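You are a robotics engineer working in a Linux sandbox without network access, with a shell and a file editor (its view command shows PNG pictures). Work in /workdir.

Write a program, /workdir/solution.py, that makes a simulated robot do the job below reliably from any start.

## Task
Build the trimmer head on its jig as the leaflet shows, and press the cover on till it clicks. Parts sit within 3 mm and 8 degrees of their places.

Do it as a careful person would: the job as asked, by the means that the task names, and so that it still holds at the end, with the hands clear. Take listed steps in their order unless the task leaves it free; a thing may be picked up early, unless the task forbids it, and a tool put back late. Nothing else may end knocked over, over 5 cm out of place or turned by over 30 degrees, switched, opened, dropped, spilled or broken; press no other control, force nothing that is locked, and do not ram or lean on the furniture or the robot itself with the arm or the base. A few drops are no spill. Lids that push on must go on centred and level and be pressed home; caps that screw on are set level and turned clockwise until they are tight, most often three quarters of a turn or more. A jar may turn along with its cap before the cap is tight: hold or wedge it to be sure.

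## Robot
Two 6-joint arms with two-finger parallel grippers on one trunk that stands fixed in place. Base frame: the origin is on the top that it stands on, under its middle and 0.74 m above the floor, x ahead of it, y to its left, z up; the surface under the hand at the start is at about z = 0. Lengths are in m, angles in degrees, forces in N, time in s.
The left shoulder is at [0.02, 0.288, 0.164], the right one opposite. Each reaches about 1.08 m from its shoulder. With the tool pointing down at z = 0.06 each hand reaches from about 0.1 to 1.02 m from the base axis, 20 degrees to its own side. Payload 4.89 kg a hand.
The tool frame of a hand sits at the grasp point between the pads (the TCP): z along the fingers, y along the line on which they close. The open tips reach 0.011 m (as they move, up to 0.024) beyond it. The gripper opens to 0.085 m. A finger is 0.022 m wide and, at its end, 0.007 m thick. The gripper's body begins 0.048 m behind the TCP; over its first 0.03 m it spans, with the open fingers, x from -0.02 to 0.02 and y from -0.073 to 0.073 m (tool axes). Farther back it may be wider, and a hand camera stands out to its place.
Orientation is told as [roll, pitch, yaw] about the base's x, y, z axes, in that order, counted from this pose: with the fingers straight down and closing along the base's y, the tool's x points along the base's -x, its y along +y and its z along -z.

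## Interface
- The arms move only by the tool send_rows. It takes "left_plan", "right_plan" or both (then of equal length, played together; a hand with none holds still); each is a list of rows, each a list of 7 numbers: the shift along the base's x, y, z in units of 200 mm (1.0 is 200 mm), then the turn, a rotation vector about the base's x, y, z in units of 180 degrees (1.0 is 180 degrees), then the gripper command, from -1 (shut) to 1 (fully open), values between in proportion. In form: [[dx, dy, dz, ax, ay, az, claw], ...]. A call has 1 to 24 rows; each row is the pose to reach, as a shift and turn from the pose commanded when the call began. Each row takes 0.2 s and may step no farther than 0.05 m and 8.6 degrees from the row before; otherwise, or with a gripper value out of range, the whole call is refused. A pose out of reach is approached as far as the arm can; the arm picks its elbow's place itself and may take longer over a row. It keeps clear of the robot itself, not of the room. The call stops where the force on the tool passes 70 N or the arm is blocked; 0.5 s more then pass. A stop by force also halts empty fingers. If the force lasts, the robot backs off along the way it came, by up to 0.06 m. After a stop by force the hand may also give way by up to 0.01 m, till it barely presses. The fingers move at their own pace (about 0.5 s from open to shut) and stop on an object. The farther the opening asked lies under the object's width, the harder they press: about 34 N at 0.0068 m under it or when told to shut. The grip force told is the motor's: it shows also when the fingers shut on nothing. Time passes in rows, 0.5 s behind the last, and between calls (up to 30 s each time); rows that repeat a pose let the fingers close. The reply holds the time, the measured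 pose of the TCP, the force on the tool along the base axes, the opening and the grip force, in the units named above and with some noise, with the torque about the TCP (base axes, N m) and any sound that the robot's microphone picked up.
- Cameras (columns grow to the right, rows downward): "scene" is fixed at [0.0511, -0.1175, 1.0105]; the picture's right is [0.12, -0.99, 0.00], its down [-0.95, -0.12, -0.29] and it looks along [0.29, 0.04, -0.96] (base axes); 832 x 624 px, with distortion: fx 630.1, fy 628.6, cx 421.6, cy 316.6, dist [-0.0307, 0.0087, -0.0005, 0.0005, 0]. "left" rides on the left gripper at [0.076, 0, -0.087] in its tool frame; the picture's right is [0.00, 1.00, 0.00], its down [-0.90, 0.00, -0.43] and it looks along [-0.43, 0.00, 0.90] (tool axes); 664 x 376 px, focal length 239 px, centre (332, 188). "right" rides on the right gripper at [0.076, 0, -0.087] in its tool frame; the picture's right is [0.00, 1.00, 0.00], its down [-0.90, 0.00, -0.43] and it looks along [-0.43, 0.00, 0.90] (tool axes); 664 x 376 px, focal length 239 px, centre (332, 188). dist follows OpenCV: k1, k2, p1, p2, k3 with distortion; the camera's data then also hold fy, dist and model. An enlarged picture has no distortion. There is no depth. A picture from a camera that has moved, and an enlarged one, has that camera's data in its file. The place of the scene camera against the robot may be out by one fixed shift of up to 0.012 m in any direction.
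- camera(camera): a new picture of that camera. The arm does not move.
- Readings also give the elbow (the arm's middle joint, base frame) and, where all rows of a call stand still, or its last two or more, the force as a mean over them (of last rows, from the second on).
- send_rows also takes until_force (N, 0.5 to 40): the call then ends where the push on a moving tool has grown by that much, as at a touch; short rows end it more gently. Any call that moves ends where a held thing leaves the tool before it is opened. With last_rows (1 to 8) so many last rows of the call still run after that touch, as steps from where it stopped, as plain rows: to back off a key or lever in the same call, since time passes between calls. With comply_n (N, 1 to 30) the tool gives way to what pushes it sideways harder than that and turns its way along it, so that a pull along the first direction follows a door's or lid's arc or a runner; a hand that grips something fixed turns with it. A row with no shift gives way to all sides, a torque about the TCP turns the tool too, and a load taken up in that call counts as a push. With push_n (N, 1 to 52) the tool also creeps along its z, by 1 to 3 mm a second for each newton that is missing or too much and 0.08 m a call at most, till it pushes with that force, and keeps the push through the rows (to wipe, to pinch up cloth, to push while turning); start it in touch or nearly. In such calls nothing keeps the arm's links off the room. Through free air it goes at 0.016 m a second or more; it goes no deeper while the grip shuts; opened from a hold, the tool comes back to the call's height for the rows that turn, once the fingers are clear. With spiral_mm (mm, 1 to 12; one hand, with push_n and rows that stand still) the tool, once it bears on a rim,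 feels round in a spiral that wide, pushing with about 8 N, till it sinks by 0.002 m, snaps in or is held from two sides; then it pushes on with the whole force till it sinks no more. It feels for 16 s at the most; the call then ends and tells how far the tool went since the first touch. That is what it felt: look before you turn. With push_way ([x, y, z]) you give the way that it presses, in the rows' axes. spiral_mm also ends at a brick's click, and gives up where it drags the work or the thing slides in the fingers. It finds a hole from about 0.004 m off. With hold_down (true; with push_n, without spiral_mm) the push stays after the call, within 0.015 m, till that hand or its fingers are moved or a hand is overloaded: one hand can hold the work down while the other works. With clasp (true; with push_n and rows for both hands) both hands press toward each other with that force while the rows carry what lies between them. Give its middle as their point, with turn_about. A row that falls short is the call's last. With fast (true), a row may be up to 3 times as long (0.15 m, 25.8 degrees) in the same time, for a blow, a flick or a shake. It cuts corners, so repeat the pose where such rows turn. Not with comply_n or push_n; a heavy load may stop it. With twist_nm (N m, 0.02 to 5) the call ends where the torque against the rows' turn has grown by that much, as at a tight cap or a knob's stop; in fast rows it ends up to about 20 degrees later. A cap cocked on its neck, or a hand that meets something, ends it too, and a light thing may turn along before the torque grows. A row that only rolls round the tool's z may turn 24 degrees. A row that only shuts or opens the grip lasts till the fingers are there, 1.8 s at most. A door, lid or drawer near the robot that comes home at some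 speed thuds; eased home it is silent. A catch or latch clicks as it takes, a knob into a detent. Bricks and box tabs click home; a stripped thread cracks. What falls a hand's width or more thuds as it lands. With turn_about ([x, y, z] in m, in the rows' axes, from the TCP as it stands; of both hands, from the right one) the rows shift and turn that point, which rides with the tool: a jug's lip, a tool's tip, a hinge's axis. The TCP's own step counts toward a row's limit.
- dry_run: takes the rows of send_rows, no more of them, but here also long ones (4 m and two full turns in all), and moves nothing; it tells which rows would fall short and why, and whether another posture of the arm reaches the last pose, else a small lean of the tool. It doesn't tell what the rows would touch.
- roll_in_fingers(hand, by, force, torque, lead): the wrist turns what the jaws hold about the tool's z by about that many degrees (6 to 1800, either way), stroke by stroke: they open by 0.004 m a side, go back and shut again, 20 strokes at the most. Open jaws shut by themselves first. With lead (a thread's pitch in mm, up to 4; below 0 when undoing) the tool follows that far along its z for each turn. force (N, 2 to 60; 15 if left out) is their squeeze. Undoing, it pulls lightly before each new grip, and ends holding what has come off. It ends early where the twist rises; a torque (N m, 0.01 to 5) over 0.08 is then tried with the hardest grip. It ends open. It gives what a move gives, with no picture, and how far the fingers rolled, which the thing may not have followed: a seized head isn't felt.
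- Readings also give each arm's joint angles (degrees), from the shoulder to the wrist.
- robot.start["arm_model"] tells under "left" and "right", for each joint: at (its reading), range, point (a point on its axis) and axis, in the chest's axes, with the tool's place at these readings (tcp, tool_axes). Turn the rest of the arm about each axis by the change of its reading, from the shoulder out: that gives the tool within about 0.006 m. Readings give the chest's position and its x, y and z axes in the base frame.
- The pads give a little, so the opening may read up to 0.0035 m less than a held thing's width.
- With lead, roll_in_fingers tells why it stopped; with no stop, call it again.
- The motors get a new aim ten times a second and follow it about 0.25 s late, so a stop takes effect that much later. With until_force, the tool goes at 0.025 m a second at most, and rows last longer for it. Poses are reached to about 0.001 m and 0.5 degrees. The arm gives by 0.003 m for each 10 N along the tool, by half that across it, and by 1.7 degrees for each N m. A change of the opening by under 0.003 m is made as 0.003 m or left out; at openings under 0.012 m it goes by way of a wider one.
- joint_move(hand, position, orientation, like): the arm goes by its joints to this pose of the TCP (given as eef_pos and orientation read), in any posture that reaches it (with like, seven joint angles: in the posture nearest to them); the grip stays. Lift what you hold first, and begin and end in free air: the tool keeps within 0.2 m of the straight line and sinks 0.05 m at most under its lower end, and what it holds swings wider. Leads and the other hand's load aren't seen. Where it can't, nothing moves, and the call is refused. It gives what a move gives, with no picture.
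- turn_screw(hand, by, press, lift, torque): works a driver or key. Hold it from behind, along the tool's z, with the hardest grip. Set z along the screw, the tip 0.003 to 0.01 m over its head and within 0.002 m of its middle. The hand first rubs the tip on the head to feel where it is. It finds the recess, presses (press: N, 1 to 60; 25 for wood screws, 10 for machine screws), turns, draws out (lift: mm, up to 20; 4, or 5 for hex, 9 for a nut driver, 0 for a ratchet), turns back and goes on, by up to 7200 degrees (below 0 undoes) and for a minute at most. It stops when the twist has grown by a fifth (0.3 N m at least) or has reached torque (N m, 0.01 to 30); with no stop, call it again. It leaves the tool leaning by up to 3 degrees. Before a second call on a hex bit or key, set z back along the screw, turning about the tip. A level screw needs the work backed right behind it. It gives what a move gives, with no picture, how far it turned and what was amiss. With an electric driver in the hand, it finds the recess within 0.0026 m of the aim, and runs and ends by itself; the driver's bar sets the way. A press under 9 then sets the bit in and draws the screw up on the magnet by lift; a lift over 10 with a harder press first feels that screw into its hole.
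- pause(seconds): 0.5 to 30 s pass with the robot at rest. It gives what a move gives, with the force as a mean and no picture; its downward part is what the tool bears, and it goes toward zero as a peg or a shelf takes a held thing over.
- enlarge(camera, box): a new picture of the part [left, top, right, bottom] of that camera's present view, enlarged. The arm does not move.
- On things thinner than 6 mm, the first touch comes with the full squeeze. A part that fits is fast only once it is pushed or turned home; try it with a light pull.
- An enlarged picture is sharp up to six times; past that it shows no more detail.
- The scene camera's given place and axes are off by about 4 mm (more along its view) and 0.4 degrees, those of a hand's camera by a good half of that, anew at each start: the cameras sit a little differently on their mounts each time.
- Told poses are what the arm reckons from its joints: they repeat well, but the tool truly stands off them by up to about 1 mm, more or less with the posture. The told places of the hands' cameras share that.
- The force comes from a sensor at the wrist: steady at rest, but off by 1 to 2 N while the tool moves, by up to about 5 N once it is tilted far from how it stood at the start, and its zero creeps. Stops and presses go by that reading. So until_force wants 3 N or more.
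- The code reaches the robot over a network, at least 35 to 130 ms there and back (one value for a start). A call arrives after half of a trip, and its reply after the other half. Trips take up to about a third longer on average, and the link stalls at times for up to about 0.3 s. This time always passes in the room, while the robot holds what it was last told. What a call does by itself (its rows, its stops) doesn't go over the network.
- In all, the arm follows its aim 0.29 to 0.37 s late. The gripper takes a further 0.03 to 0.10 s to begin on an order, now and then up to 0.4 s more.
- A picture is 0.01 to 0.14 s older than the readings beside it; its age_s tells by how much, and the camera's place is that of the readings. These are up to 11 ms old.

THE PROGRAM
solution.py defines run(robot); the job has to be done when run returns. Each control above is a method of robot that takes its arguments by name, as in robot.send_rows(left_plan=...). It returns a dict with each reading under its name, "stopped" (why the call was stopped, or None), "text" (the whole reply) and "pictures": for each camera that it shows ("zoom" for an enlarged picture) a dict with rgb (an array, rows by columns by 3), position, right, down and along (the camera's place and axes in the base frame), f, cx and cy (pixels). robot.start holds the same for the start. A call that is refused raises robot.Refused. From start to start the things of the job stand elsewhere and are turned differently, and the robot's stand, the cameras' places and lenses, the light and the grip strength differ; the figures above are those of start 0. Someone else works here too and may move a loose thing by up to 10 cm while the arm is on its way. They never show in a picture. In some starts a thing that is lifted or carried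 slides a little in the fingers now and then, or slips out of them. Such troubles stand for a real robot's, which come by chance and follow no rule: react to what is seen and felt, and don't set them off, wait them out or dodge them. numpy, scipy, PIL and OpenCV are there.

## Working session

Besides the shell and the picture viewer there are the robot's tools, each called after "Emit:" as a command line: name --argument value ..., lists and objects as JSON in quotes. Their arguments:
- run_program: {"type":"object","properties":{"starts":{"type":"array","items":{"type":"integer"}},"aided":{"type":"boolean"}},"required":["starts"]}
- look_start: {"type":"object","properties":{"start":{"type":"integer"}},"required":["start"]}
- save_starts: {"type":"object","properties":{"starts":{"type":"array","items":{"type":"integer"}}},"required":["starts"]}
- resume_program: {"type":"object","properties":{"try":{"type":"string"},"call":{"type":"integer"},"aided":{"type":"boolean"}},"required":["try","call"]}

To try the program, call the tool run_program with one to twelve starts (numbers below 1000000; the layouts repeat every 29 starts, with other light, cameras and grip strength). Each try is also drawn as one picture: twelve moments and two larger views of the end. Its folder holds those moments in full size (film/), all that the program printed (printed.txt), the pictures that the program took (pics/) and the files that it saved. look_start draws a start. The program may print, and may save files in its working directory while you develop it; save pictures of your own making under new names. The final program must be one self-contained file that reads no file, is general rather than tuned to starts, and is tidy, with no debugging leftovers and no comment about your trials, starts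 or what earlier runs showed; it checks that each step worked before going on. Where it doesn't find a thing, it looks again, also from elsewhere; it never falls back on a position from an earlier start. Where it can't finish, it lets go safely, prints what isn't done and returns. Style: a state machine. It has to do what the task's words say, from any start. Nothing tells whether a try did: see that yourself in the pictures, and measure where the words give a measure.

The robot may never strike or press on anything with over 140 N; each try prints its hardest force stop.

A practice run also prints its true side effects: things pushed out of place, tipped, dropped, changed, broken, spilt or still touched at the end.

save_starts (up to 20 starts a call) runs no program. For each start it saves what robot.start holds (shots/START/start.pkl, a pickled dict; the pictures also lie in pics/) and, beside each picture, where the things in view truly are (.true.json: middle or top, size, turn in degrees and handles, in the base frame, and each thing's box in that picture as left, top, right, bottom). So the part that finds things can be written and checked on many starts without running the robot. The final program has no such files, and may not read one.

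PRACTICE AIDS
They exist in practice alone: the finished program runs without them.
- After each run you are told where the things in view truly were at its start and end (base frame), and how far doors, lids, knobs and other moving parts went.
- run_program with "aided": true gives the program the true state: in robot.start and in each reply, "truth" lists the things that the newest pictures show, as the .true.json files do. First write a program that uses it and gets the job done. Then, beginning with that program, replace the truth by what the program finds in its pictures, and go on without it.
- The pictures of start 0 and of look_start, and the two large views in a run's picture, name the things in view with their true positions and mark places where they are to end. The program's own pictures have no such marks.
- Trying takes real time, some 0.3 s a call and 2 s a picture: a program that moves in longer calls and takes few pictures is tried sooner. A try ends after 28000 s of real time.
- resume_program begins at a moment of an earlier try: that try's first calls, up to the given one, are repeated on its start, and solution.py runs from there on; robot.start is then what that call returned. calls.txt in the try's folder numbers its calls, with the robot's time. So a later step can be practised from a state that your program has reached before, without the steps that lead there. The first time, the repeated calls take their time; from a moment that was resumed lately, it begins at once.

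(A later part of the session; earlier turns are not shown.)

```bash
cd /workdir && cat src/00_head.py src/10_geometry.py src/20_shapes.py
```

```text
"""Builds the bump-feed trimmer head on its jig and presses the cover on.

The hand cameras find each part by fitting its edge model. A state machine then takes the
parts in the leaflet's order: it looks, grasps, lowers the part till it touches its seat,
lets go and checks the result before it goes on.
"""
from dataclasses import dataclass, replace
from enum import Enum, auto
from functools import cached_property
from itertools import product
from typing import Callable, Optional

import cv2
import numpy as np
from numpy.linalg import inv, norm
from scipy.spatial.transform import Rotation
from scipy.stats import theilslopes


# ---------------------------------------------------------------- geometry
# Lengths are in mm, angles in degrees, forces in N; poses are 4 x 4 matrices.

UP = np.array([0.0, 0.0, 1.0])
LEVEL = np.eye(4)
DOWN = np.diag([-1.0, 1.0, -1.0, 1.0])      # the tool pointing down, its camera toward the robot


def shift(x=0.0, y=0.0, z=0.0):
    return placed(LEVEL, (x, y, z))


def turn(x=0.0, y=0.0, z=0.0):
    """The pose that turns by this rotation vector."""
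    pose = np.eye(4)
    pose[:3, :3] = Rotation.from_rotvec([x, y, z], degrees=True).as_matrix()
    return pose


def about(point, motion):
    """The same motion, but with this point for its pivot."""
    return shift(*point) @ motion @ shift(*-np.asarray(point))


def placed(orientation, position):
    pose = orientation.copy()
    pose[:3, 3] = position
    return pose


def raised(pose, height):
    """The pose, lifted to this height if it is lower."""
    return shift(z=max(0, height - pose[2, 3])) @ pose


def apply(pose, points):
    return np.asarray(points, float) @ pose[:3, :3].T + pose[:3, 3]


def unit(vectors):
    return vectors / (norm(vectors, axis=-1, keepdims=True) + 1e-12)


def rotation_between(start, end):
    """The rotation vector, in the outer frame, that turns one pose into the other."""
    return Rotation.from_matrix(end[:3, :3] @ start[:3, :3].T).as_rotvec(degrees=True)


def distance(start, end):
    return norm(end[:3, 3] - start[:3, 3])


def angle(start, end):
    return norm(rotation_between(start, end))


def close(start, end, far, turned):
    return distance(start, end) < far and angle(start, end) < turned


def between(start, end, share):
    return placed(turn(*share * rotation_between(start, end)) @ start,
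                  start[:3, 3] + share * (end[:3, 3] - start[:3, 3]))


def way(start, end, step, turn_step=7.5):
    """The poses along the straight way to the end, no more than a step apart."""
    count = int(max(distance(start, end) / step, angle(start, end) / turn_step)) + 1
    return [between(start, end, (index + 1) / count) for index in range(count)]


def swing(start, end):
    """The shortest turn that takes one direction to the other."""
    axis = np.cross(start, end)
    return turn(*unit(axis) * np.degrees(np.arctan2(norm(axis), np.dot(start, end))))


def lean(pose):
    """The angle between a pose's z axis and the vertical."""
    return np.degrees(np.arccos(min(1.0, abs(pose[2, 2]))))


def heading(direction):
    return np.degrees(np.arctan2(direction[1], direction[0]))


# ---------------------------------------------------------------- shapes
# An edge sample is a row [point, tangent, radius]. With a radius it stands for one
# side of the outline of a round rod about that point.

def bar(start, end, step, radius=0.0):
    start, end = np.array(start, float), np.array(end, float)
    count = max(1, int(norm(end - start) / step))
    share = (np.arange(count)[:, None] + 1) / (count + 1)
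    return np.c_[start + share * (end - start), np.tile([*unit(end - start), radius], (count, 1))]


def ring(radius, z, step, centre=(0, 0), span=(0, 360)):
    count = int(np.radians(span[1] - span[0]) * radius / step)
    phase = np.radians(span[0] + (np.arange(count) + 0.5) * (span[1] - span[0]) / count)
    cos, sin, zero = np.cos(phase), np.sin(phase), np.zeros(count)
    return np.c_[centre[0] + radius * cos, centre[1] + radius * sin, zero + z, -sin, cos, zero, zero]


def flanks(radius, low, high, step, centre=(0, 0)):
    return np.vstack([bar((*centre, low), (*centre, high), step, side * radius) for side in (1, -1)])


def moved(edges, pose):
    return np.c_[apply(pose, edges[:, :3]), edges[:, 3:6] @ pose[:3, :3].T, edges[:, 6]]


def mirrored(pieces, axes):
    edges = np.vstack(pieces)
    for axis in axes:
        image = edges.copy()
        image[:, [axis, axis + 3, 6]] *= -1
        edges = np.vstack([edges, image])
    return edges


def folded(points):
    """|x|, |y|, z and the distance from the z axis."""
    x, y = np.abs(points[..., 0]), np.abs(points[..., 1])
    return x, y, points[..., 2], np.hypot(x, y)


def tubes(*sections):
    """The inside of a turned part, from its (bore, radius, bottom, top) sections."""
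    def inside(points):
        _, _, z, r = folded(points)
        return np.any([(r >= bore) & (r < radius) & (z > low) & (z < high)
                       for bore, radius, low, high in sections], axis=0)
    return inside


@dataclass(frozen=True, eq=False)
class Shape:
    """A thing's edges and its inside, which lies a hair within those edges."""
    edges: np.ndarray
    inside: Callable
    radius: float
    height: float
    detail: float       # pixels per mm at which its edges are best seen

    @property
    def middle(self):
        return np.array([0, 0, self.height / 2])

    @property
    def reach(self):
        return np.hypot(self.radius, self.height / 2)

    def middle_at(self, pose):
        return apply(pose, self.middle)


def jig_shape():
    side = np.vstack([bar((63.1, -60, 15.8), (63.1, 60, 15.8), 5), bar((65, -60, 13.9), (65, 60, 13.9), 5)])
    pin = [ring(2.5, 36.9, 1, (26, 0)), ring(3.95, 35.4, 1.5, (26, 0)), ring(3.95, 28, 1.5, (26, 0))]
    edges = [ring(38.85, 28, 3), ring(39.85, 27, 4), mirrored(pin, [0])]
    edges += [moved(side, turn(z=spin)) for spin in (0, 90, 180, 270)]

    def inside(points):
        x, y, z, r = folded(points)
        return (z > 0) & ((np.maximum(x, y) < 64.6) & (z < 13.8) | (r < 39.4) & (z < 27.2)
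                          | (np.hypot(x - 26, y) < 3.6) & (z < 35.5))
    return Shape(np.vstack(edges), inside, 85, 37, 4)


def housing_shape():
    quarter = []
    for radius, flat, z, step in ((49.9, 44.9, 35.7, 3), (46.9, 42.2, 36, 4), (49.9, 44.9, 0, 5), (46.9, 42.2, 4, 7)):
        corner = np.sqrt(radius ** 2 - flat ** 2)
        quarter += [ring(radius, z, step, span=(np.degrees(np.arccos(flat / radius)), 90)),
                    bar((flat, 8 if z > 30 else 0, z), (flat, corner, z), step * 0.6)]
    for flat in (44.9, 42.2):
        quarter += [bar((flat, 7.45, 13.5), (flat, 7.45, 35), 3), bar((flat, 0, 13.5), (flat, 7.45, 13.5), 2.4)]
    quarter += [bar((42.2, 8.2, 36), (44.9, 8.2, 36), 1.2), ring(4.5, 0.8, 1.5, (0, 26), (-90, 90)),
                ring(5.2, 4, 2, (0, 26), (-90, 90))]
    edges = [mirrored(quarter, [0, 1]), ring(4.95, 40, 2), ring(6.95, 38, 2.5), flanks(6.95, 4, 38, 5),
             flanks(49.9, 0, 35, 6)]

    def inside(points):
        x, y, z, r = folded(points)
        wall = ((r > 47.3) | (x > 42.5)) & ~((y < 7.8) & (z > 13.2) & (x > 30))
        floor = (z < 3.6) & (np.hypot(x, y - 26) > 5.2)
        return (z > 0.3) & ((r < 49.5) & (x < 44.6) & (z < 35.6) & (wall | floor) | (r < 6.6) & (z < 38.3))
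    return Shape(np.vstack(edges), inside, 50, 40, 4)


def eyelet_shape():
    corner = [bar((5, 0, 11), (5, 10, 11), 1.2), bar((5, 10, 0), (5, 10, 11), 1.5), bar((3, 10, 11), (5, 10, 11), 1),
              bar((3, 5.8, 11), (3, 10, 11), 1), bar((0, 5.8, 11), (3, 5.8, 11), 1), bar((0, 7, 9.7), (2, 7, 9.7), 2),
              bar((2, 10, 0), (2, 10, 9.7), 2), bar((2, 7, 9.7), (2, 10, 9.7), 2), bar((2, 7, 0), (2, 7, 9.7), 4.5),
              moved(ring(3.1, 5.4, 1, span=(0, 90)), turn(y=90))]

    def inside(points):
        x, y, z, _ = folded(points)
        z = np.abs(z - 11)
        ramp = np.maximum(z - 9.7, 0) * 0.85
        return (x < 4.8) & (y < 9.8) & (z < 10.8) & ((x > 2.2 + ramp) | (y < 6.8 - ramp))
    return Shape(moved(mirrored(corner, [0, 1, 2]), shift(z=11)), inside, 11, 22, 6)


def spring_shape():
    radius, pitch, foot = 9.3, 3.1, 0.7
    rise = pitch / (2 * np.pi)
    phase = np.radians(np.arange(7.5, 6 * 360, 15))
    cos, sin, ones = np.cos(phase), np.sin(phase), np.ones_like(phase)
    wire = np.c_[radius * cos, radius * sin, foot + rise * phase, unit(np.c_[-radius * sin, radius * cos, rise * ones])]

    def inside(points):
        _, _, z, r = folded(points)
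        first = foot + rise * np.arctan2(points[..., 1], points[..., 0])
        nearest = first + pitch * np.round((z - first) / pitch)
        return (nearest > foot) & (nearest < 20 - foot) & (np.hypot(r - radius, z - nearest) < 0.9)
    return Shape(np.vstack([np.c_[wire, ones], np.c_[wire, -ones]]), inside, 10.5, 20, 4)


def spool_shape():
    edges = [ring(36.95, 23.5, 2.5), ring(36.95, 21.3, 5), ring(36.95, 2.2, 5), ring(36.95, 0, 5), ring(14.8, 36, 2.5),
             ring(16, 34.8, 3), ring(7.75, 35.2, 1.5), flanks(34, 2.2, 21, 4), flanks(16, 24, 34.8, 4)]
    inside = tubes((8.1, 36.6, 0.3, 1.9), (8.1, 33.6, 1, 23), (8.1, 36.6, 21.6, 23.2), (8.1, 15.6, 23, 35))
    return Shape(np.vstack(edges), inside, 37, 36, 4)


def knob_shape():
    edges = [ring(25.95, 0, 3), ring(25.95, 2.1, 2.5), ring(20.9, 2.1, 3), ring(19.05, 26.8, 2),
             flanks(20.9, 3, 25, 2)]
    inside = tubes((0, 25.6, 0.3, 1.8), (0, 20.5, 1, 25), (0, 18.6, 24, 26.7), (0, 11, 26, 28.9))
    return Shape(np.vstack(edges), inside, 26, 30, 4)


def cover_shape():
    edges = [ring(52.95, 12, 5), ring(53.95, 11, 4), ring(53.95, 0, 5), ring(28.5, 12, 4), ring(27.5, 26, 3),
             ring(23.25, 26, 3), ring(21.8, 24.5, 4), ring(21.8, 9.5, 4), flanks(28.5, 12, 25, 4),
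             flanks(53.95, 0, 11, 4)]
    inside = tubes((51, 53.6, 0.3, 11), (22.2, 53.2, 9.6, 11.6), (22.2, 28.1, 11, 25))
    return Shape(np.vstack(edges), inside, 54, 26, 3.5)


def fingertip(opening):
    """How far the fingertips reach beyond the TCP."""
    return np.sqrt(57.5 ** 2 - (opening / 2 - 5.5) ** 2) - 33


def finger_shape(opening):
    """The fingers in the tool frame."""
    half, tip = opening / 2, fingertip(opening)
    pad = [bar((-11, half, tip - 5), (-11, half, tip - 36), 1), bar((-5.8, half, tip), (5.8, half, tip), 0.7),
           bar((11, half + 1.45, tip - 5), (11, half + 1.45, tip - 36), 2),
           bar((11, half + 6.5, tip - 5), (11, half + 6.5, tip - 36), 2),
           bar((5.8, half, tip - 5.2), (5.8, half + 6.5, tip - 5.2), 0.4, -5.2)]

    def inside(points):
        x, y, z, _ = folded(points)
        up, out = tip - z, y - half
        rounded = np.hypot(np.maximum(x - 5.8, 0), np.maximum(5.2 - up, 0)) < 4.9
        knuckle = np.interp(z, [-75, tip - 42], [8, half])
        return (rounded & (up < 38) & (out > 0.2) & (out < 6.3) | (up > 7) & (up < 42) & (x < 7) & (out > 1) & (out < 14)
                | (up > 39) & (x < 20) & (y > knuckle) & (y < 75) | (z < -52) & (x < 25) & (y < 75))
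    return Shape(mirrored(pad, [1]), inside, 75, 0, 5)


def gripper_points(opening):
    """Points all over the gripper and the wrist, in the tool frame."""
    half, tip = opening / 2, fingertip(opening)
    blocks = [((-11, half, tip - 38), (11, half + 6.5, tip), 6),            # pad
              ((-7, half + 7, tip - 42), (7, half + 13.5, tip - 7), 7),     # finger
              ((-19, half - 6, -48), (19, half + 32, tip - 42), 13),        # linkage
              ((-20, 0, -95), (20, 73, -48), 20),                           # body
              ((-53, 0, -125), (38, 38, -82), 25),                          # palm
              ((38, 0, -118), (100, 62, -83), 21),                          # camera
              ((-46, 0, -300), (46, 46, -125), 35)]                         # wrist
    points = np.vstack([list(product(*(np.linspace(a, b, int(np.ceil((b - a) / step)) + 1) for a, b in zip(low, high))))
                        for low, high, step in blocks])
    return np.vstack([points, points * [1, -1, 1]])
```

```bash
cd /workdir && cat src/30_vision.py src/40_bench.py
```

```text
# ---------------------------------------------------------------- vision

@dataclass
class View:
    """A picture and its pinhole camera; blockers are (shape, pose) pairs that may hide edges."""
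    rgb: np.ndarray
    camera: np.ndarray
    focal: float
    centre: np.ndarray
    blockers: list
    in_sight: float = 0     # this share of a thing's edges has to be unhidden for a full score

    @property
    def eye(self):
        return self.camera[:3, 3]

    def local(self, points):
        return (points - self.eye) @ self.camera[:3, :3]

    def project(self, points):
        local = self.local(points)
        return local[..., :2] / np.maximum(local[..., 2:], 1) * self.focal + self.centre

    def ray(self, pixels):
        return (pixels - self.centre) / self.focal @ self.camera[:3, :2].T + self.camera[:3, 2]

    def ground(self, pixels, z):
        """The points at height z that these pixels show."""
        ray = self.ray(pixels)
        return self.eye + ray * (z - self.eye[2]) / ray[..., 2:]

    def shows(self, pixels, margin=2):
        return np.all((pixels > margin) & (pixels < np.array(self.rgb.shape[1::-1]) - 1 - margin), axis=-1)

    def around(self, point, radius, detail):
        """The picture about a point, at no more than so many pixels per mm."""
        scale = self.focal / self.local(point)[2]
        size = np.array(self.rgb.shape[1::-1])
        low = np.clip(self.project(point) - radius * scale - 12, 0, size - 24).astype(int)
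        high = np.clip(self.project(point) + radius * scale + 12, low + 24, size).astype(int)
        factor = min(1.0, detail / scale)
        rgb = cv2.resize(self.rgb[low[1]:high[1], low[0]:high[0]], None, fx=factor, fy=factor,
                         interpolation=cv2.INTER_AREA)
        return replace(self, rgb=rgb, focal=self.focal * factor, centre=(self.centre - low + 0.5) * factor - 0.5)

    @cached_property
    def tensor(self):
        """The colour gradient's energy and its doubled direction, in units of the grain."""
        tone = cv2.GaussianBlur(np.sqrt(self.rgb.astype(np.float32) + 8), (0, 0), 0.8)
        across, down = cv2.Scharr(tone, -1, 1, 0) / 32, cv2.Scharr(tone, -1, 0, 1) / 32
        xx, yy, xy = (across * across).sum(2), (down * down).sum(2), (across * down).sum(2)
        grain = 6 * np.percentile(xx + yy, 35) + 0.004
        return np.dstack([xx + yy, xx - yy, 2 * xy]) / np.float32(grain)

    @cached_property
    def directions(self):
        """The doubled direction of the gradient, of length near 1 on clear edges."""
        energy = self.tensor[..., 0]
        level = 1 + np.maximum(energy, 1.3 * cv2.GaussianBlur(energy, (0, 0), 1.5))
        return cv2.GaussianBlur(self.tensor[..., 1:] / level[..., None], (0, 0), 0.7)


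@dataclass
class Fit:
    pose: np.ndarray
    score: float        # the share of the shape's edges that the picture bears out


def outline(view, shape, pose):
    """The points on the shape's edges that the camera sees, and their normals in the picture."""
    edges = moved(shape.edges, pose)
    points, tangents, radius = edges[:, :3], edges[:, 3:6], edges[:, 6:]
    sight = view.eye - points
    sight -= tangents * np.sum(sight * tangents, axis=1, keepdims=True)
    sine = np.clip(radius / norm(sight, axis=1, keepdims=True), -0.9, 0.9)
    points = points + radius * (np.sqrt(1 - sine ** 2) * unit(np.cross(tangents, sight)) + sine * unit(sight))
    pixels = view.project(points)
    along = view.project(points + 0.1 * tangents) - pixels
    keep = view.shows(pixels) & (norm(along, axis=1) > 0.025 * view.focal / view.local(points)[:, 2])
    for blocker, where in [(shape, pose), *view.blockers]:
        steps = np.geomspace(0.8, 2 * shape.reach, 50) if where is pose else np.geomspace(1, 130, 70)
        start = apply(inv(where), points[keep])
        rays = unit(apply(inv(where), view.eye) - start)
        keep[keep] = ~blocker.inside(start[:, None] + steps[:, None] * rays[:, None]).any(axis=1)
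    return points[keep], unit(along[keep]) @ [[0, 1], [-1, 0]]


def doubled(normals):
    return np.c_[normals[:, 0] ** 2 - normals[:, 1] ** 2, 2 * normals[:, 0] * normals[:, 1]]


def nearest_edges(view, pixels, normals, span):
    """For each pixel: the distance along its normal to the likeliest edge, and that edge's quality."""
    steps = np.arange(-span - 1, span + 1.01, 0.5)
    grid = (pixels[:, None] + steps[:, None] * normals[:, None]).astype(np.float32)
    tensor = cv2.remap(view.tensor, grid[..., 0], grid[..., 1], cv2.INTER_CUBIC, borderMode=cv2.BORDER_REPLICATE)
    facing = np.einsum('nsk,nk->ns', tensor[..., 1:], doubled(normals))
    strength = np.sqrt(np.maximum(tensor[..., 0] + facing, 0))
    left, middle, right = strength[:, :-2], strength[:, 1:-1], strength[:, 2:]
    quality = np.clip(facing / (np.abs(tensor[..., 0]) + 1), 0, 1)[:, 1:-1] ** 2 * (middle >= np.maximum(left, right))
    offset = steps[1:-1] + 0.25 * (left - right) / np.minimum(left - 2 * middle + right, -1e-6)
    merit = quality * np.log(3 + middle) * np.exp(-(steps[1:-1] / span) ** 2)
    best = np.arange(len(pixels)), merit.argmax(axis=1)
    return np.clip(offset[best], -span - 1, span + 1), quality[best]


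def support(view, shape, pose):
    """The share of the shape's visible edges that the picture shows just there."""
    points, normals = outline(view, shape, pose)
    if len(points) < 15:
        return 0.0
    offset, quality = nearest_edges(view, view.project(points), normals, 1.5)
    wanted = view.in_sight and view.in_sight * len(outline(replace(view, blockers=[]), shape, pose)[0])
    return float(np.sum(quality * np.exp(-(offset / 1.1) ** 2)) / max(len(points), wanted))


def refine(view, shape, pose, prior, freedom, axes, spans=(4, 3, 2, 1.5, 1.5)):
    """Draws the shape onto the picture's edges. Freedom says how far, along and about
    the given axes, it is likely to be from the prior pose."""
    stiffness = np.kron(np.eye(2), axes[:3, :3].T) / np.array(freedom, float)[:, None]
    for span in spans:
        points, normals = outline(view, shape, pose)
        if len(points) < 15:
            break
        offset, quality = nearest_edges(view, view.project(points), normals, span)
        local, middle = view.local(points), shape.middle_at(pose)
        slope = np.c_[normals, -np.sum(normals * local[:, :2], axis=1) / local[:, 2]] * view.focal / local[:, 2:]
        slope = slope @ view.camera[:3, :3].T
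        slope = np.c_[slope, np.radians(np.cross(points - middle, slope))]
        drift = np.r_[middle - shape.middle_at(prior), rotation_between(prior, pose)]
        step = np.zeros(6)
        for _ in range(4):
            weight = quality / (1 + ((offset - slope @ step) / (0.4 * span)) ** 2)
            step = np.linalg.solve(slope.T @ (weight[:, None] * slope) + stiffness.T @ stiffness + 1e-3 * np.eye(6),
                                   slope.T @ (weight * offset) - stiffness.T @ stiffness @ drift)
        pose = shift(*step[:3]) @ about(middle, turn(*step[3:])) @ pose
    return Fit(pose, support(view, shape, pose))


def slide(view, shape, pose, span, level):
    """Slides the shape over the picture to where it matches best; it keeps its height
    if level is set, else its distance from the camera."""
    points, normals = outline(view, shape, pose)
    if len(points) < 15:
        return Fit(pose, -1.0)
    middle = shape.middle_at(pose)
    depth = view.local(middle)[2]
    far = int(span * view.focal / depth) + 1
    field = np.pad(view.directions, ((far, far), (far, far), (0, 0)))
    total = np.zeros((2 * far + 1, 2 * far + 1), np.float32)
    for (u, v), wanted in zip(np.rint(view.project(points)).astype(int), doubled(normals).astype(np.float32)):
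        total += cv2.transform(field[v:v + 2 * far + 1, u:u + 2 * far + 1], wanted[None])
    _, best, _, spot = cv2.minMaxLoc(total)
    pixel = view.project(middle) + spot - far
    goal = view.ground(pixel, middle[2]) if level else view.eye + view.ray(pixel) * depth
    return Fit(shift(*goal - middle) @ pose, best / (len(points) + 10))


def locate(view, shape, guesses, span, freedom, axes=LEVEL, level=True):
    """The best fit of the shape within about span mm of one of the guessed poses."""
    middle = np.mean([shape.middle_at(guess) for guess in guesses], axis=0)
    if view.local(middle)[2] < 30 or not view.shows(view.project(middle), -20):
        return Fit(guesses[0], 0.0)
    fine = view.around(middle, shape.reach + span + 10, shape.detail)
    coarse = view.around(middle, shape.reach + span + 10, min(shape.detail, 50 / shape.reach))

    def best_of(pairs, span, count):
        rough = sorted([(slide(coarse, shape, pose, span, level), prior) for pose, prior in pairs],
                       key=lambda pair: -pair[0].score)
        fits = []
        for fit, prior in rough[:count]:
            pose = refine(coarse, shape, fit.pose, prior, freedom, axes, (3, 2, 1.5)).pose
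            fits.append((refine(fine, shape, pose, prior, freedom, axes), prior))
        return max(fits, key=lambda pair: pair[0].score)

    best, prior = best_of(zip(guesses, guesses), span, 6)
    nudges = [turn(*8 * sign * axes[:3, axis]) for axis in (0, 1) if freedom[3 + axis] >= 5 for sign in (1, -1)]
    for _ in range(3 if nudges else 0):
        rival, _ = best_of([(about(shape.middle_at(best.pose), nudge) @ best.pose, prior) for nudge in nudges], 5, 2)
        if rival.score < best.score + 0.02:
            break
        best = rival
    return best


# ---------------------------------------------------------------- parts and bench

@dataclass(frozen=True, eq=False)
class Kind:
    """What is known about a kind of part."""
    shape: Shape
    colour: Optional[tuple]     # log red/green, blue/green and brightness; None for bare metal
    sure: float                 # the score from which a fit is believed
    rests: list                 # (height of its middle, orientation) for each way that it may lie
    freedom: tuple              # how far it may be from such a rest
    round: bool = True
    width: float = 0            # across the place where it is held
    depths: tuple = ()          # heights of the fingertips over its bottom, the best first

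    @property
    def small(self):
        """The small parts are of bare metal and the same either way up."""
        return self.colour is None


def spun(height, orientation, step, until=180):
    return [(height, turn(z=spin) @ orientation) for spin in range(0, until, step)]


FIXED, FLAT, TILTED = (30, 30, 0.5, 0.3, 0.3, 30), (30, 30, 0.5, 2, 2, 30), (30, 30, 6, 12, 12, 30)
JIG = Kind(jig_shape(), (-0.25, 0.24, -0.26), 0.45, spun(18.5, turn(z=-90), 10), FIXED, False)
HOUSING = Kind(housing_shape(), (0.04, -0.05, -1.0), 0.45, spun(20, LEVEL, 10), TILTED, False, 14, (15,))
EYELET = Kind(eyelet_shape(), None, 0.45,
              spun(11, LEVEL, 10) + spun(10, turn(x=90), 10) + spun(5.4, turn(y=90), 10), FLAT, False, 10, (6, 11.5))
SPRING = Kind(spring_shape(), None, 0.35,
              spun(10, LEVEL, 60, 360) + [rest for roll in (0, 120, 240)
                                          for rest in spun(10.4, turn(y=90) @ turn(z=roll), 15)],
              FLAT, True, 21, (6, 11.5))
SPOOL = Kind(spool_shape(), (0.02, -0.11, 0.4), 0.48, [(18, LEVEL)], TILTED, True, 32, (25,))
KNOB = Kind(knob_shape(), (0.67, -0.83, 0.0), 0.45, [(15, LEVEL)], TILTED, True, 42, (7, 12))
COVER = Kind(cover_shape(), (0.38, 0.2, -0.33), 0.42, [(13, LEVEL)], TILTED, True, 57, (13.5,))
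PAPER = (0.02, -0.09, 0.3)


@dataclass(eq=False)
class Part:
    name: str
    kind: Kind
    base: Optional["Part"] = None           # the part that it goes on
    offset: Optional[np.ndarray] = None     # its seat, in the frame of that part
    pose: Optional[np.ndarray] = None       # where it is; None while that is not known
    last_seen: Optional[np.ndarray] = None
    seated: bool = False

    @property
    def shape(self):
        return self.kind.shape

    @property
    def middle(self):
        return self.shape.middle_at(self.pose)

    @property
    def points(self):
        return apply(self.pose, self.shape.edges[:, :3])

    @property
    def seat(self):
        return self.base.pose @ self.offset

    @property
    def frame(self):
        """Its pose about its middle, without the spin of a round part."""
        return placed(swing(UP, self.pose[:3, 2]) if self.kind.round else self.pose, self.middle)

    @property
    def on_seat(self):
        off = inv(self.seat) @ self.pose
        twist = 0 if self.kind.round else np.degrees(np.arcsin(abs(off[1, 0])))
        return norm(self.shape.middle_at(off) - self.shape.middle) < 2.5 and max(lean(off), twist) < 6

    def lose(self):
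        self.last_seen, self.pose = self.middle, None


@dataclass
class Prism:
    """An upright obstacle: aside tells how far points are from its outline."""
    aside: Callable
    top: float

    def gaps(self, points):
        return np.maximum(self.aside(points), points[..., 2] - self.top)


def plane(top):
    return Prism(lambda points: np.full(points.shape[:-1], -1e3), top)


def block(pose, half_x, half_y, top):
    return Prism(lambda points: np.max(np.abs(apply(inv(pose), points)[..., :2]) - [half_x, half_y], axis=-1), top)


def column(centre, radius, top, bore=-1e3):
    def aside(points):
        r = norm(points[..., :2] - centre[:2], axis=-1)
        return np.maximum(r - radius, bore - r)
    return Prism(aside, top)


def leaning_sheet(foot, slope):
    """The leaflet, which leans back from the line x = foot + slope * y."""
    return Prism(lambda points: 0.89 * (foot + points @ [-1, slope, 0.51]), 265)


class Bench:
    """The kit, the places of its parts and the room that is left for the hands."""

    def __init__(self):
        self.jig = Part("jig", JIG, seated=True)
        housing = Part("housing", HOUSING, self.jig, shift(z=28) @ turn(z=90))
        spool = Part("spool", SPOOL, housing, shift(z=11))
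        self.parts = [housing,
                      Part("first eyelet", EYELET, housing, shift(43.55, 0, 13.5)),
                      Part("second eyelet", EYELET, housing, shift(-43.55, 0, 13.5)),
                      Part("spring", SPRING, housing, shift(z=4)),
                      spool,
                      Part("knob", KNOB, spool, shift(z=23.5)),
                      Part("cover", COVER, housing, shift(z=27))]
        self.leaflet = leaning_sheet(540, 0)

    def others(self, part):
        return [other for other in [self.jig, *self.parts] if other is not part and other.pose is not None]

    def blockers(self, part, point):
        """The things that may hide some of a part at this point."""
        return [(other.shape, other.pose) for other in self.others(part)
                if norm(other.middle - point) < other.shape.reach + part.shape.reach + 50]

    def has_room(self, part, point):
        """Whether the part could have its middle at this point, which is not its twin's nor in the leaflet."""
        twins = [other for other in self.others(part) if other.kind is part.kind]
        return self.leaflet.aside(point) > 3 and all(norm((point - twin.middle)[:2]) > 9.5 for twin in twins)

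    def supports(self, part):
        """The table, the kit board, the jig and the other parts."""
        found = [plane(0)]
        for other in self.others(part):
            pose, z = other.pose, other.pose[2, 3]
            if other.kind is JIG:
                found += [block(pose, 120, 325, z), column(apply(pose, [-75, -115, 0]), 6, z + 7),
                          block(pose, 65, 65, z + 16), column(other.middle, 40, z + 28),
                          *(column(apply(pose, [x, 0, 0]), 4, z + 37) for x in (-26, 26))]
            elif other.kind is HOUSING and other.seated:
                found += [column(other.middle, 50, z + 4), column(other.middle, 50, z + 36, 42),
                          column(other.middle, 7, z + 40)]
            else:
                points = other.points
                radius = norm(points[:, :2] - other.middle[:2], axis=1).max()
                found.append(column(other.middle, radius + 1, points[:, 2].max() + 1))
        return found

    def obstacles(self, part):
        return self.supports(part) + [self.leaflet]

    def floors(self, part, point, radius):
        """The heights on which the part could rest within the radius of this point."""
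        spots = point + radius * np.array(list(product(np.linspace(-1, 1, 9), np.linspace(-1, 1, 9), [0])))
        tops = np.max([np.where(prism.aside(spots) < 0, prism.top, 0) for prism in self.supports(part)], axis=0)
        heights, counts = np.unique(tops.round(1), return_counts=True)
        return heights[counts >= 4]


def least_gap(obstacles, points):
    return min(prism.gaps(points).min() for prism in obstacles)


def crowding(obstacles, points):
    """A cost that grows as the points come near the obstacles, and steeply where they would touch."""
    gaps = np.array([prism.gaps(points).min() for prism in obstacles])
    return np.sum(np.clip(1 - gaps / 8, 0, 1) ** 2 * 2 + np.maximum(1 - gaps, 0) * 10)


def clear_of(obstacles, pose, points, margin):
    """The pose, lifted until the points that ride with it keep this margin."""
    for _ in range(200):
        missing = margin - least_gap(obstacles, apply(pose, points))
        if missing < 0.01:
            break
        pose = shift(z=min(missing + 0.05, 3)) @ pose
    return pose


class Overview:
    """A wide picture from high above, which suggests spots that are worth a closer look."""

    def __init__(self, view):
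        rgb = view.rgb.astype(np.float32)
        self.scale = view.focal / view.eye[2]
        self.places = view.ground(np.dstack(np.indices(rgb.shape[:2])[::-1]), 20)
        self.grey = np.sqrt(cv2.GaussianBlur(rgb.mean(axis=2), (0, 0), self.scale) + 8)
        tone = cv2.GaussianBlur(rgb, (0, 0), 1.5 * self.scale) + 12
        bright = np.log(tone.mean(axis=2))
        self.colour = np.dstack([np.log(tone[..., 0] / tone[..., 1]), np.log(tone[..., 2] / tone[..., 1]),
                                 np.maximum(bright - np.median(bright), -1)])
        self.squarely = np.cos(np.arctan(norm(self.places[..., :2] - view.eye[:2], axis=2) / view.eye[2]))

    def likeness(self, colour, spread=(0.14, 0.14, 0.28)):
        return np.exp(-0.5 * np.sum(((self.colour - colour) / spread) ** 2, axis=2)).astype(np.float32)

    def spots(self, part, bench, count):
        """(merit, point) for the likeliest places: patches of its colour, or glints for bare metal."""
        radius = part.shape.radius * self.scale
        if part.kind.small:
            corners = np.sqrt(np.maximum(cv2.cornerMinEigenVal(self.grey, int(radius) * 2 + 1), 0))
            merit = cv2.GaussianBlur(corners * self.likeness((0, -0.02, 0), (0.1, 0.1, 9)), (0, 0), 0.7 * radius)
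            on_board = apply(inv(bench.jig.pose), self.places)
            merit[(np.abs(on_board[..., 0] - 108) < 18) & (np.abs(on_board[..., 1]) < 65)] *= 0.2     # its label
        else:
            like = self.likeness(part.kind.colour)
            merit = cv2.GaussianBlur(like, (0, 0), 0.7 * radius) - cv2.GaussianBlur(like, (0, 0), 1.4 * radius)
        merit *= self.squarely * (np.abs(self.places[..., 1]) < 530) * (self.places[..., 0] > 60)
        merit[bench.leaflet.aside(self.places) < 15] *= 0.1
        for other in bench.others(part):
            merit[norm(self.places[..., :2] - other.middle[:2], axis=2) < other.shape.reach + 5] *= 0.1
        found = []
        for _ in range(count):
            best = np.unravel_index(merit.argmax(), merit.shape)
            found.append((merit[best], self.places[best]))
            merit[norm(self.places - self.places[best], axis=2) < part.shape.radius + 12] = 0
        return found

    def paper_edge(self, jig):
        """Points along the near edge of the white paper behind the kit board."""
        places = self.places * [1, 1, 0]
        paper = (self.likeness(PAPER) > 0.4) & (apply(inv(jig.pose), places)[..., 0] > 122)
        paper = cv2.erode(paper.astype(np.uint8), np.ones((3, 3))).astype(bool) & (np.abs(places[..., 1]) < 400)
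        columns = np.flatnonzero(paper.any(axis=0))
        columns = columns if len(columns) > 130 * self.scale else columns[:0]
        return places[paper.argmax(axis=0)[columns], columns]
```

```bash
cd /workdir && cat src/50_arm.py src/60_grips.py
```

```text
# ---------------------------------------------------------------- arm

OPEN, SHUT = 85.0, 0.0
TOUCH = 6
PAD_BULGE = 1.6     # by this much the two pads hide the sides of what they hold


class Setback(Exception):
    """A step has not worked."""


@dataclass
class Load:
    part: Part
    taken: np.ndarray   # its pose in the tool frame when the fingers shut
    pose: np.ndarray    # the same, as last seen
    width: float
    misses: int = 0     # how often it has missed its seat
    clicked: bool = False


def camera_pose(picture):
    axes = np.column_stack([picture["right"], picture["down"], picture["along"]])
    return placed(turn(*Rotation.from_matrix(axes).as_rotvec(degrees=True)), 1000 * np.array(picture["position"]))


class Arm:
    """One arm with its gripper and its camera."""

    def __init__(self, robot, side):
        self.robot, self.side = robot, side
        self.sign = 1 if side == "left" else -1
        self.load = None
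        self.opening = OPEN
        self.read(robot.start)
        self.aim = self.pose                # the pose last commanded
        self.lens = robot.camera(camera=side)["pictures"][side]
        self.mount = inv(self.pose) @ camera_pose(self.lens)
        self.calibrated = False

    def read(self, reply):
        roll, pitch, yaw = reply[f"{self.side}_orientation"]
        position = 1000 * np.array(reply[f"{self.side}_eef_pos"])
        self.pose = placed(turn(z=yaw) @ turn(y=pitch) @ turn(x=roll) @ DOWN, position)
        self.width = 1000 * reply[f"{self.side}_width"]
        self.force = np.array(reply[f"{self.side}_contact_force"])

    def plan(self, poses):
        claw = float(np.clip(2 * self.opening / OPEN - 1, -1, 1))
        rows = [np.r_[(pose - self.aim)[:3, 3] / 200, rotation_between(self.aim, pose) / 180, claw] for pose in poses]
        return {f"{self.side}_plan": [row.tolist() for row in rows]}

    def send(self, poses, **options):
        reply = self.robot.send_rows(**self.plan(poses), **options)
        self.read(reply)
        self.aim = self.pose if reply["stopped"] else poses[-1]
        if load := self.load:
            load.part.pose = self.pose @ load.pose
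            load.clicked |= "snap" in reply["text"] or "click" in reply["text"]
            if "left the tool" in str(reply["stopped"]) or self.width < load.width - min(6, 0.4 * load.width):
                self.load = None
                load.part.lose()
                self.set_fingers(load.width + 10)
                raise Setback(f"the {load.part.name} slipped out of the fingers")
        return reply

    def follow(self, poses, **options):
        """Plays the poses; tells whether nothing stopped the arm."""
        return not any(self.send(poses[at:at + 22], **options)["stopped"] for at in range(0, len(poses), 22))

    def move(self, goal, settle=0):
        """Moves straight through free air."""
        for _ in range(2):
            if not self.follow(way(self.aim, goal, 30 if self.load else 45) + [goal] * settle):
                raise Setback(f"the {self.side} arm was stopped")
            if close(self.pose, goal, 2, 1.5):
                self.aim = between(goal, self.pose, 0.3)
                return
            self.aim = self.pose
        raise Setback(f"the {self.side} arm fell short")

    def feel(self, goal):
        """Moves slowly and stops at a touch; tells whether it got there untouched."""
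        return self.follow(way(self.aim, goal, 4), until_force=TOUCH)

    def set_fingers(self, opening):
        if opening != self.opening:
            self.opening = opening
            self.send([self.aim] * 2)

    def reaches(self, poses):
        return "fall short" not in self.robot.dry_run(**self.plan(poses))["text"]

    def hull(self):
        """Points on the gripper and on what it holds, in the tool frame."""
        points = gripper_points(np.clip(self.width, SHUT, OPEN))
        return np.vstack([points, apply(self.load.pose, self.load.part.shape.edges[:, :3])]) if self.load else points

    def picture(self, box, blockers=()):
        picture = self.robot.enlarge(camera=self.side, box=[int(edge) for edge in box])["pictures"]["zoom"]
        centre = np.array([picture["cx"], picture["cy"]]) - 0.5
        fingers = finger_shape(self.width - PAD_BULGE)
        return View(picture["rgb"], self.pose @ self.mount, picture["f"], centre, [(fingers, self.pose), *blockers])

    def look(self, point, radius, blockers=()):
        """An enlarged picture of what lies within the radius of this point."""
        local = apply(inv(self.pose @ self.mount), point)
        size, scale = np.array(self.lens["rgb"].shape[1::-1]), self.lens["f"] / max(local[2], 30)
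        half = np.clip(radius * scale, size[1] / 12, size[1] / 2)
        middle = np.clip(local[:2] * scale + [self.lens["cx"], self.lens["cy"]], half, size - half)
        return self.picture([*middle - half, *middle + half], blockers)

    def look_wide(self):
        """The part of the picture that the fingers leave free."""
        height, width = self.lens["rgb"].shape[:2]
        return self.picture([0.205 * width, 0, 0.795 * width, 0.59 * height])

    def calibrate(self):
        """Finds where the camera truly sits from where it sees its own fingers."""
        view = replace(self.look(apply(self.pose, [0, 0, -8]), 38), blockers=[])
        guesses = [self.pose @ shift(z=z) for z in (-5, -2.5, 0, 2.5, 5)]
        fit = locate(view, finger_shape(self.width), guesses, 9, (3, 3, 3, 0.25, 0.25, 0.25), self.pose, level=False)
        self.calibrated = fit.score > 0.7
        if self.calibrated:
            self.mount = inv(fit.pose) @ view.camera


# ---------------------------------------------------------------- grips

EYELET_SPAN = 20        # across its narrow sides


@dataclass
class Grip:
    tool: np.ndarray
    width: float
    opening: float
    cost: float
    purpose: str        # "fit", "stand up" or "move"


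def awkwardness(tool):
    """A cost for turning the hand away from its rest."""
    return (abs(heading(np.cross(tool[:3, 1], UP))) / 90) ** 2


def upright_grips(part):
    """Grips from above, along the part's axis."""
    kind, frame = part.kind, part.frame
    if lean(frame) < 2.5:
        frame = placed(swing(frame[:3, 2], UP) @ frame, part.middle)
    spins = range(0, 360, 15) if kind.round else (90, 270)
    for spin, (rank, depth) in product(spins, enumerate(kind.depths)):
        tool = frame @ turn(z=spin) @ shift(z=depth + fingertip(kind.width) - part.shape.height / 2) @ DOWN
        yield tool, kind.width, rank, "fit"
        if kind is EYELET:
            yield tool @ turn(z=90) @ shift(z=fingertip(kind.width) - fingertip(EYELET_SPAN)), EYELET_SPAN, rank + 6, "move"


def lying_grips(part):
    """Grips across a part that has fallen over: from aslant to stand it up, or from above to move it."""
    across = unit(np.cross(UP, part.pose[:3, 2]))
    width = part.kind.width
    if not part.kind.round:
        axis = np.argmax(np.abs(across @ part.pose[:3, :2]))
        across, width = part.pose[:3, axis], (width, EYELET_SPAN)[axis]
    floor = part.points[:, 2].min()
    for spin, (slant, rank) in product((90, -90), ((55, 0), (-35, 0.5), (0, 6))):
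        orientation = turn(z=heading(across) + spin) @ turn(y=slant) @ DOWN
        tool = placed(orientation, part.middle) @ shift(z=(1.5 if slant else 5) - fingertip(width))
        lowest = apply(tool, gripper_points(width))[:, 2].min()
        yield shift(z=max(0, floor + 1.5 - lowest)) @ tool, width, rank, "stand up" if slant else "move"


def grips(part, obstacles):
    """The ways to take the part, the best first."""
    found, hulls = [], {}
    for tool, width, rank, purpose in (upright_grips if lean(part.pose) < 45 else lying_grips)(part):
        for tightness, spare in enumerate((20, 13, 8)):
            opening = width + spare
            if opening not in hulls:
                hulls[opening] = np.vstack([gripper_points(width), gripper_points(opening)])
            cost = crowding(obstacles, apply(tool, hulls[opening])) + awkwardness(tool) + rank + 0.6 * tightness
            found.append(Grip(tool, width, opening, cost, purpose))
    return sorted(found, key=lambda grip: grip.cost)


def parking_poses(arm, bench, stand_up):
    """Tool poses that set the held part down on a free, flat spot, the best first."""
    part, held = arm.load.part, arm.load.pose
    obstacles, gripper = bench.obstacles(part), gripper_points(arm.width + 12)
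    if stand_up or lean(part.pose) < 45:
        axis = min((held[:3, 2], -held[:3, 2]), key=lambda direction: direction[2])
        orientation = swing(DOWN[:3, :3] @ axis, UP) @ DOWN
    else:
        axis = DOWN[:3, :3] @ held[:3, 2]
        orientation = swing(axis, unit(axis * [1, 1, 0])) @ DOWN
    found = []
    for x, y in product(range(200, 440, 30), range(-30, 360, 30)):
        spot = np.array([x, arm.sign * y, 0])
        rim = spot + ring(part.shape.reach + 22, 0, 6)[:, :3]
        floors = bench.floors(part, spot, part.shape.reach + 22)
        if len(floors) > 1 or floors[0] > 12 or least_gap(obstacles, rim + (floors[0] + 3) * UP) < 2:
            continue
        for spin in (0, 40, -40, 80, -80):
            tool = turn(z=spin) @ orientation
            lowest = apply(tool @ held, part.shape.edges[:, :3])[:, 2].min()
            tool = shift(*(spot - part.shape.middle_at(tool @ held)) * [1, 1, 0] + (floors[0] - lowest) * UP) @ tool
            cost = crowding(obstacles, apply(tool, gripper)) + awkwardness(tool) + norm(spot - part.middle) / 150
            found.append((cost + 2 * max(0, (330 - x) / 100) * stand_up, tool))
    return [tool for _, tool in sorted(found, key=lambda pair: pair[0])]
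```

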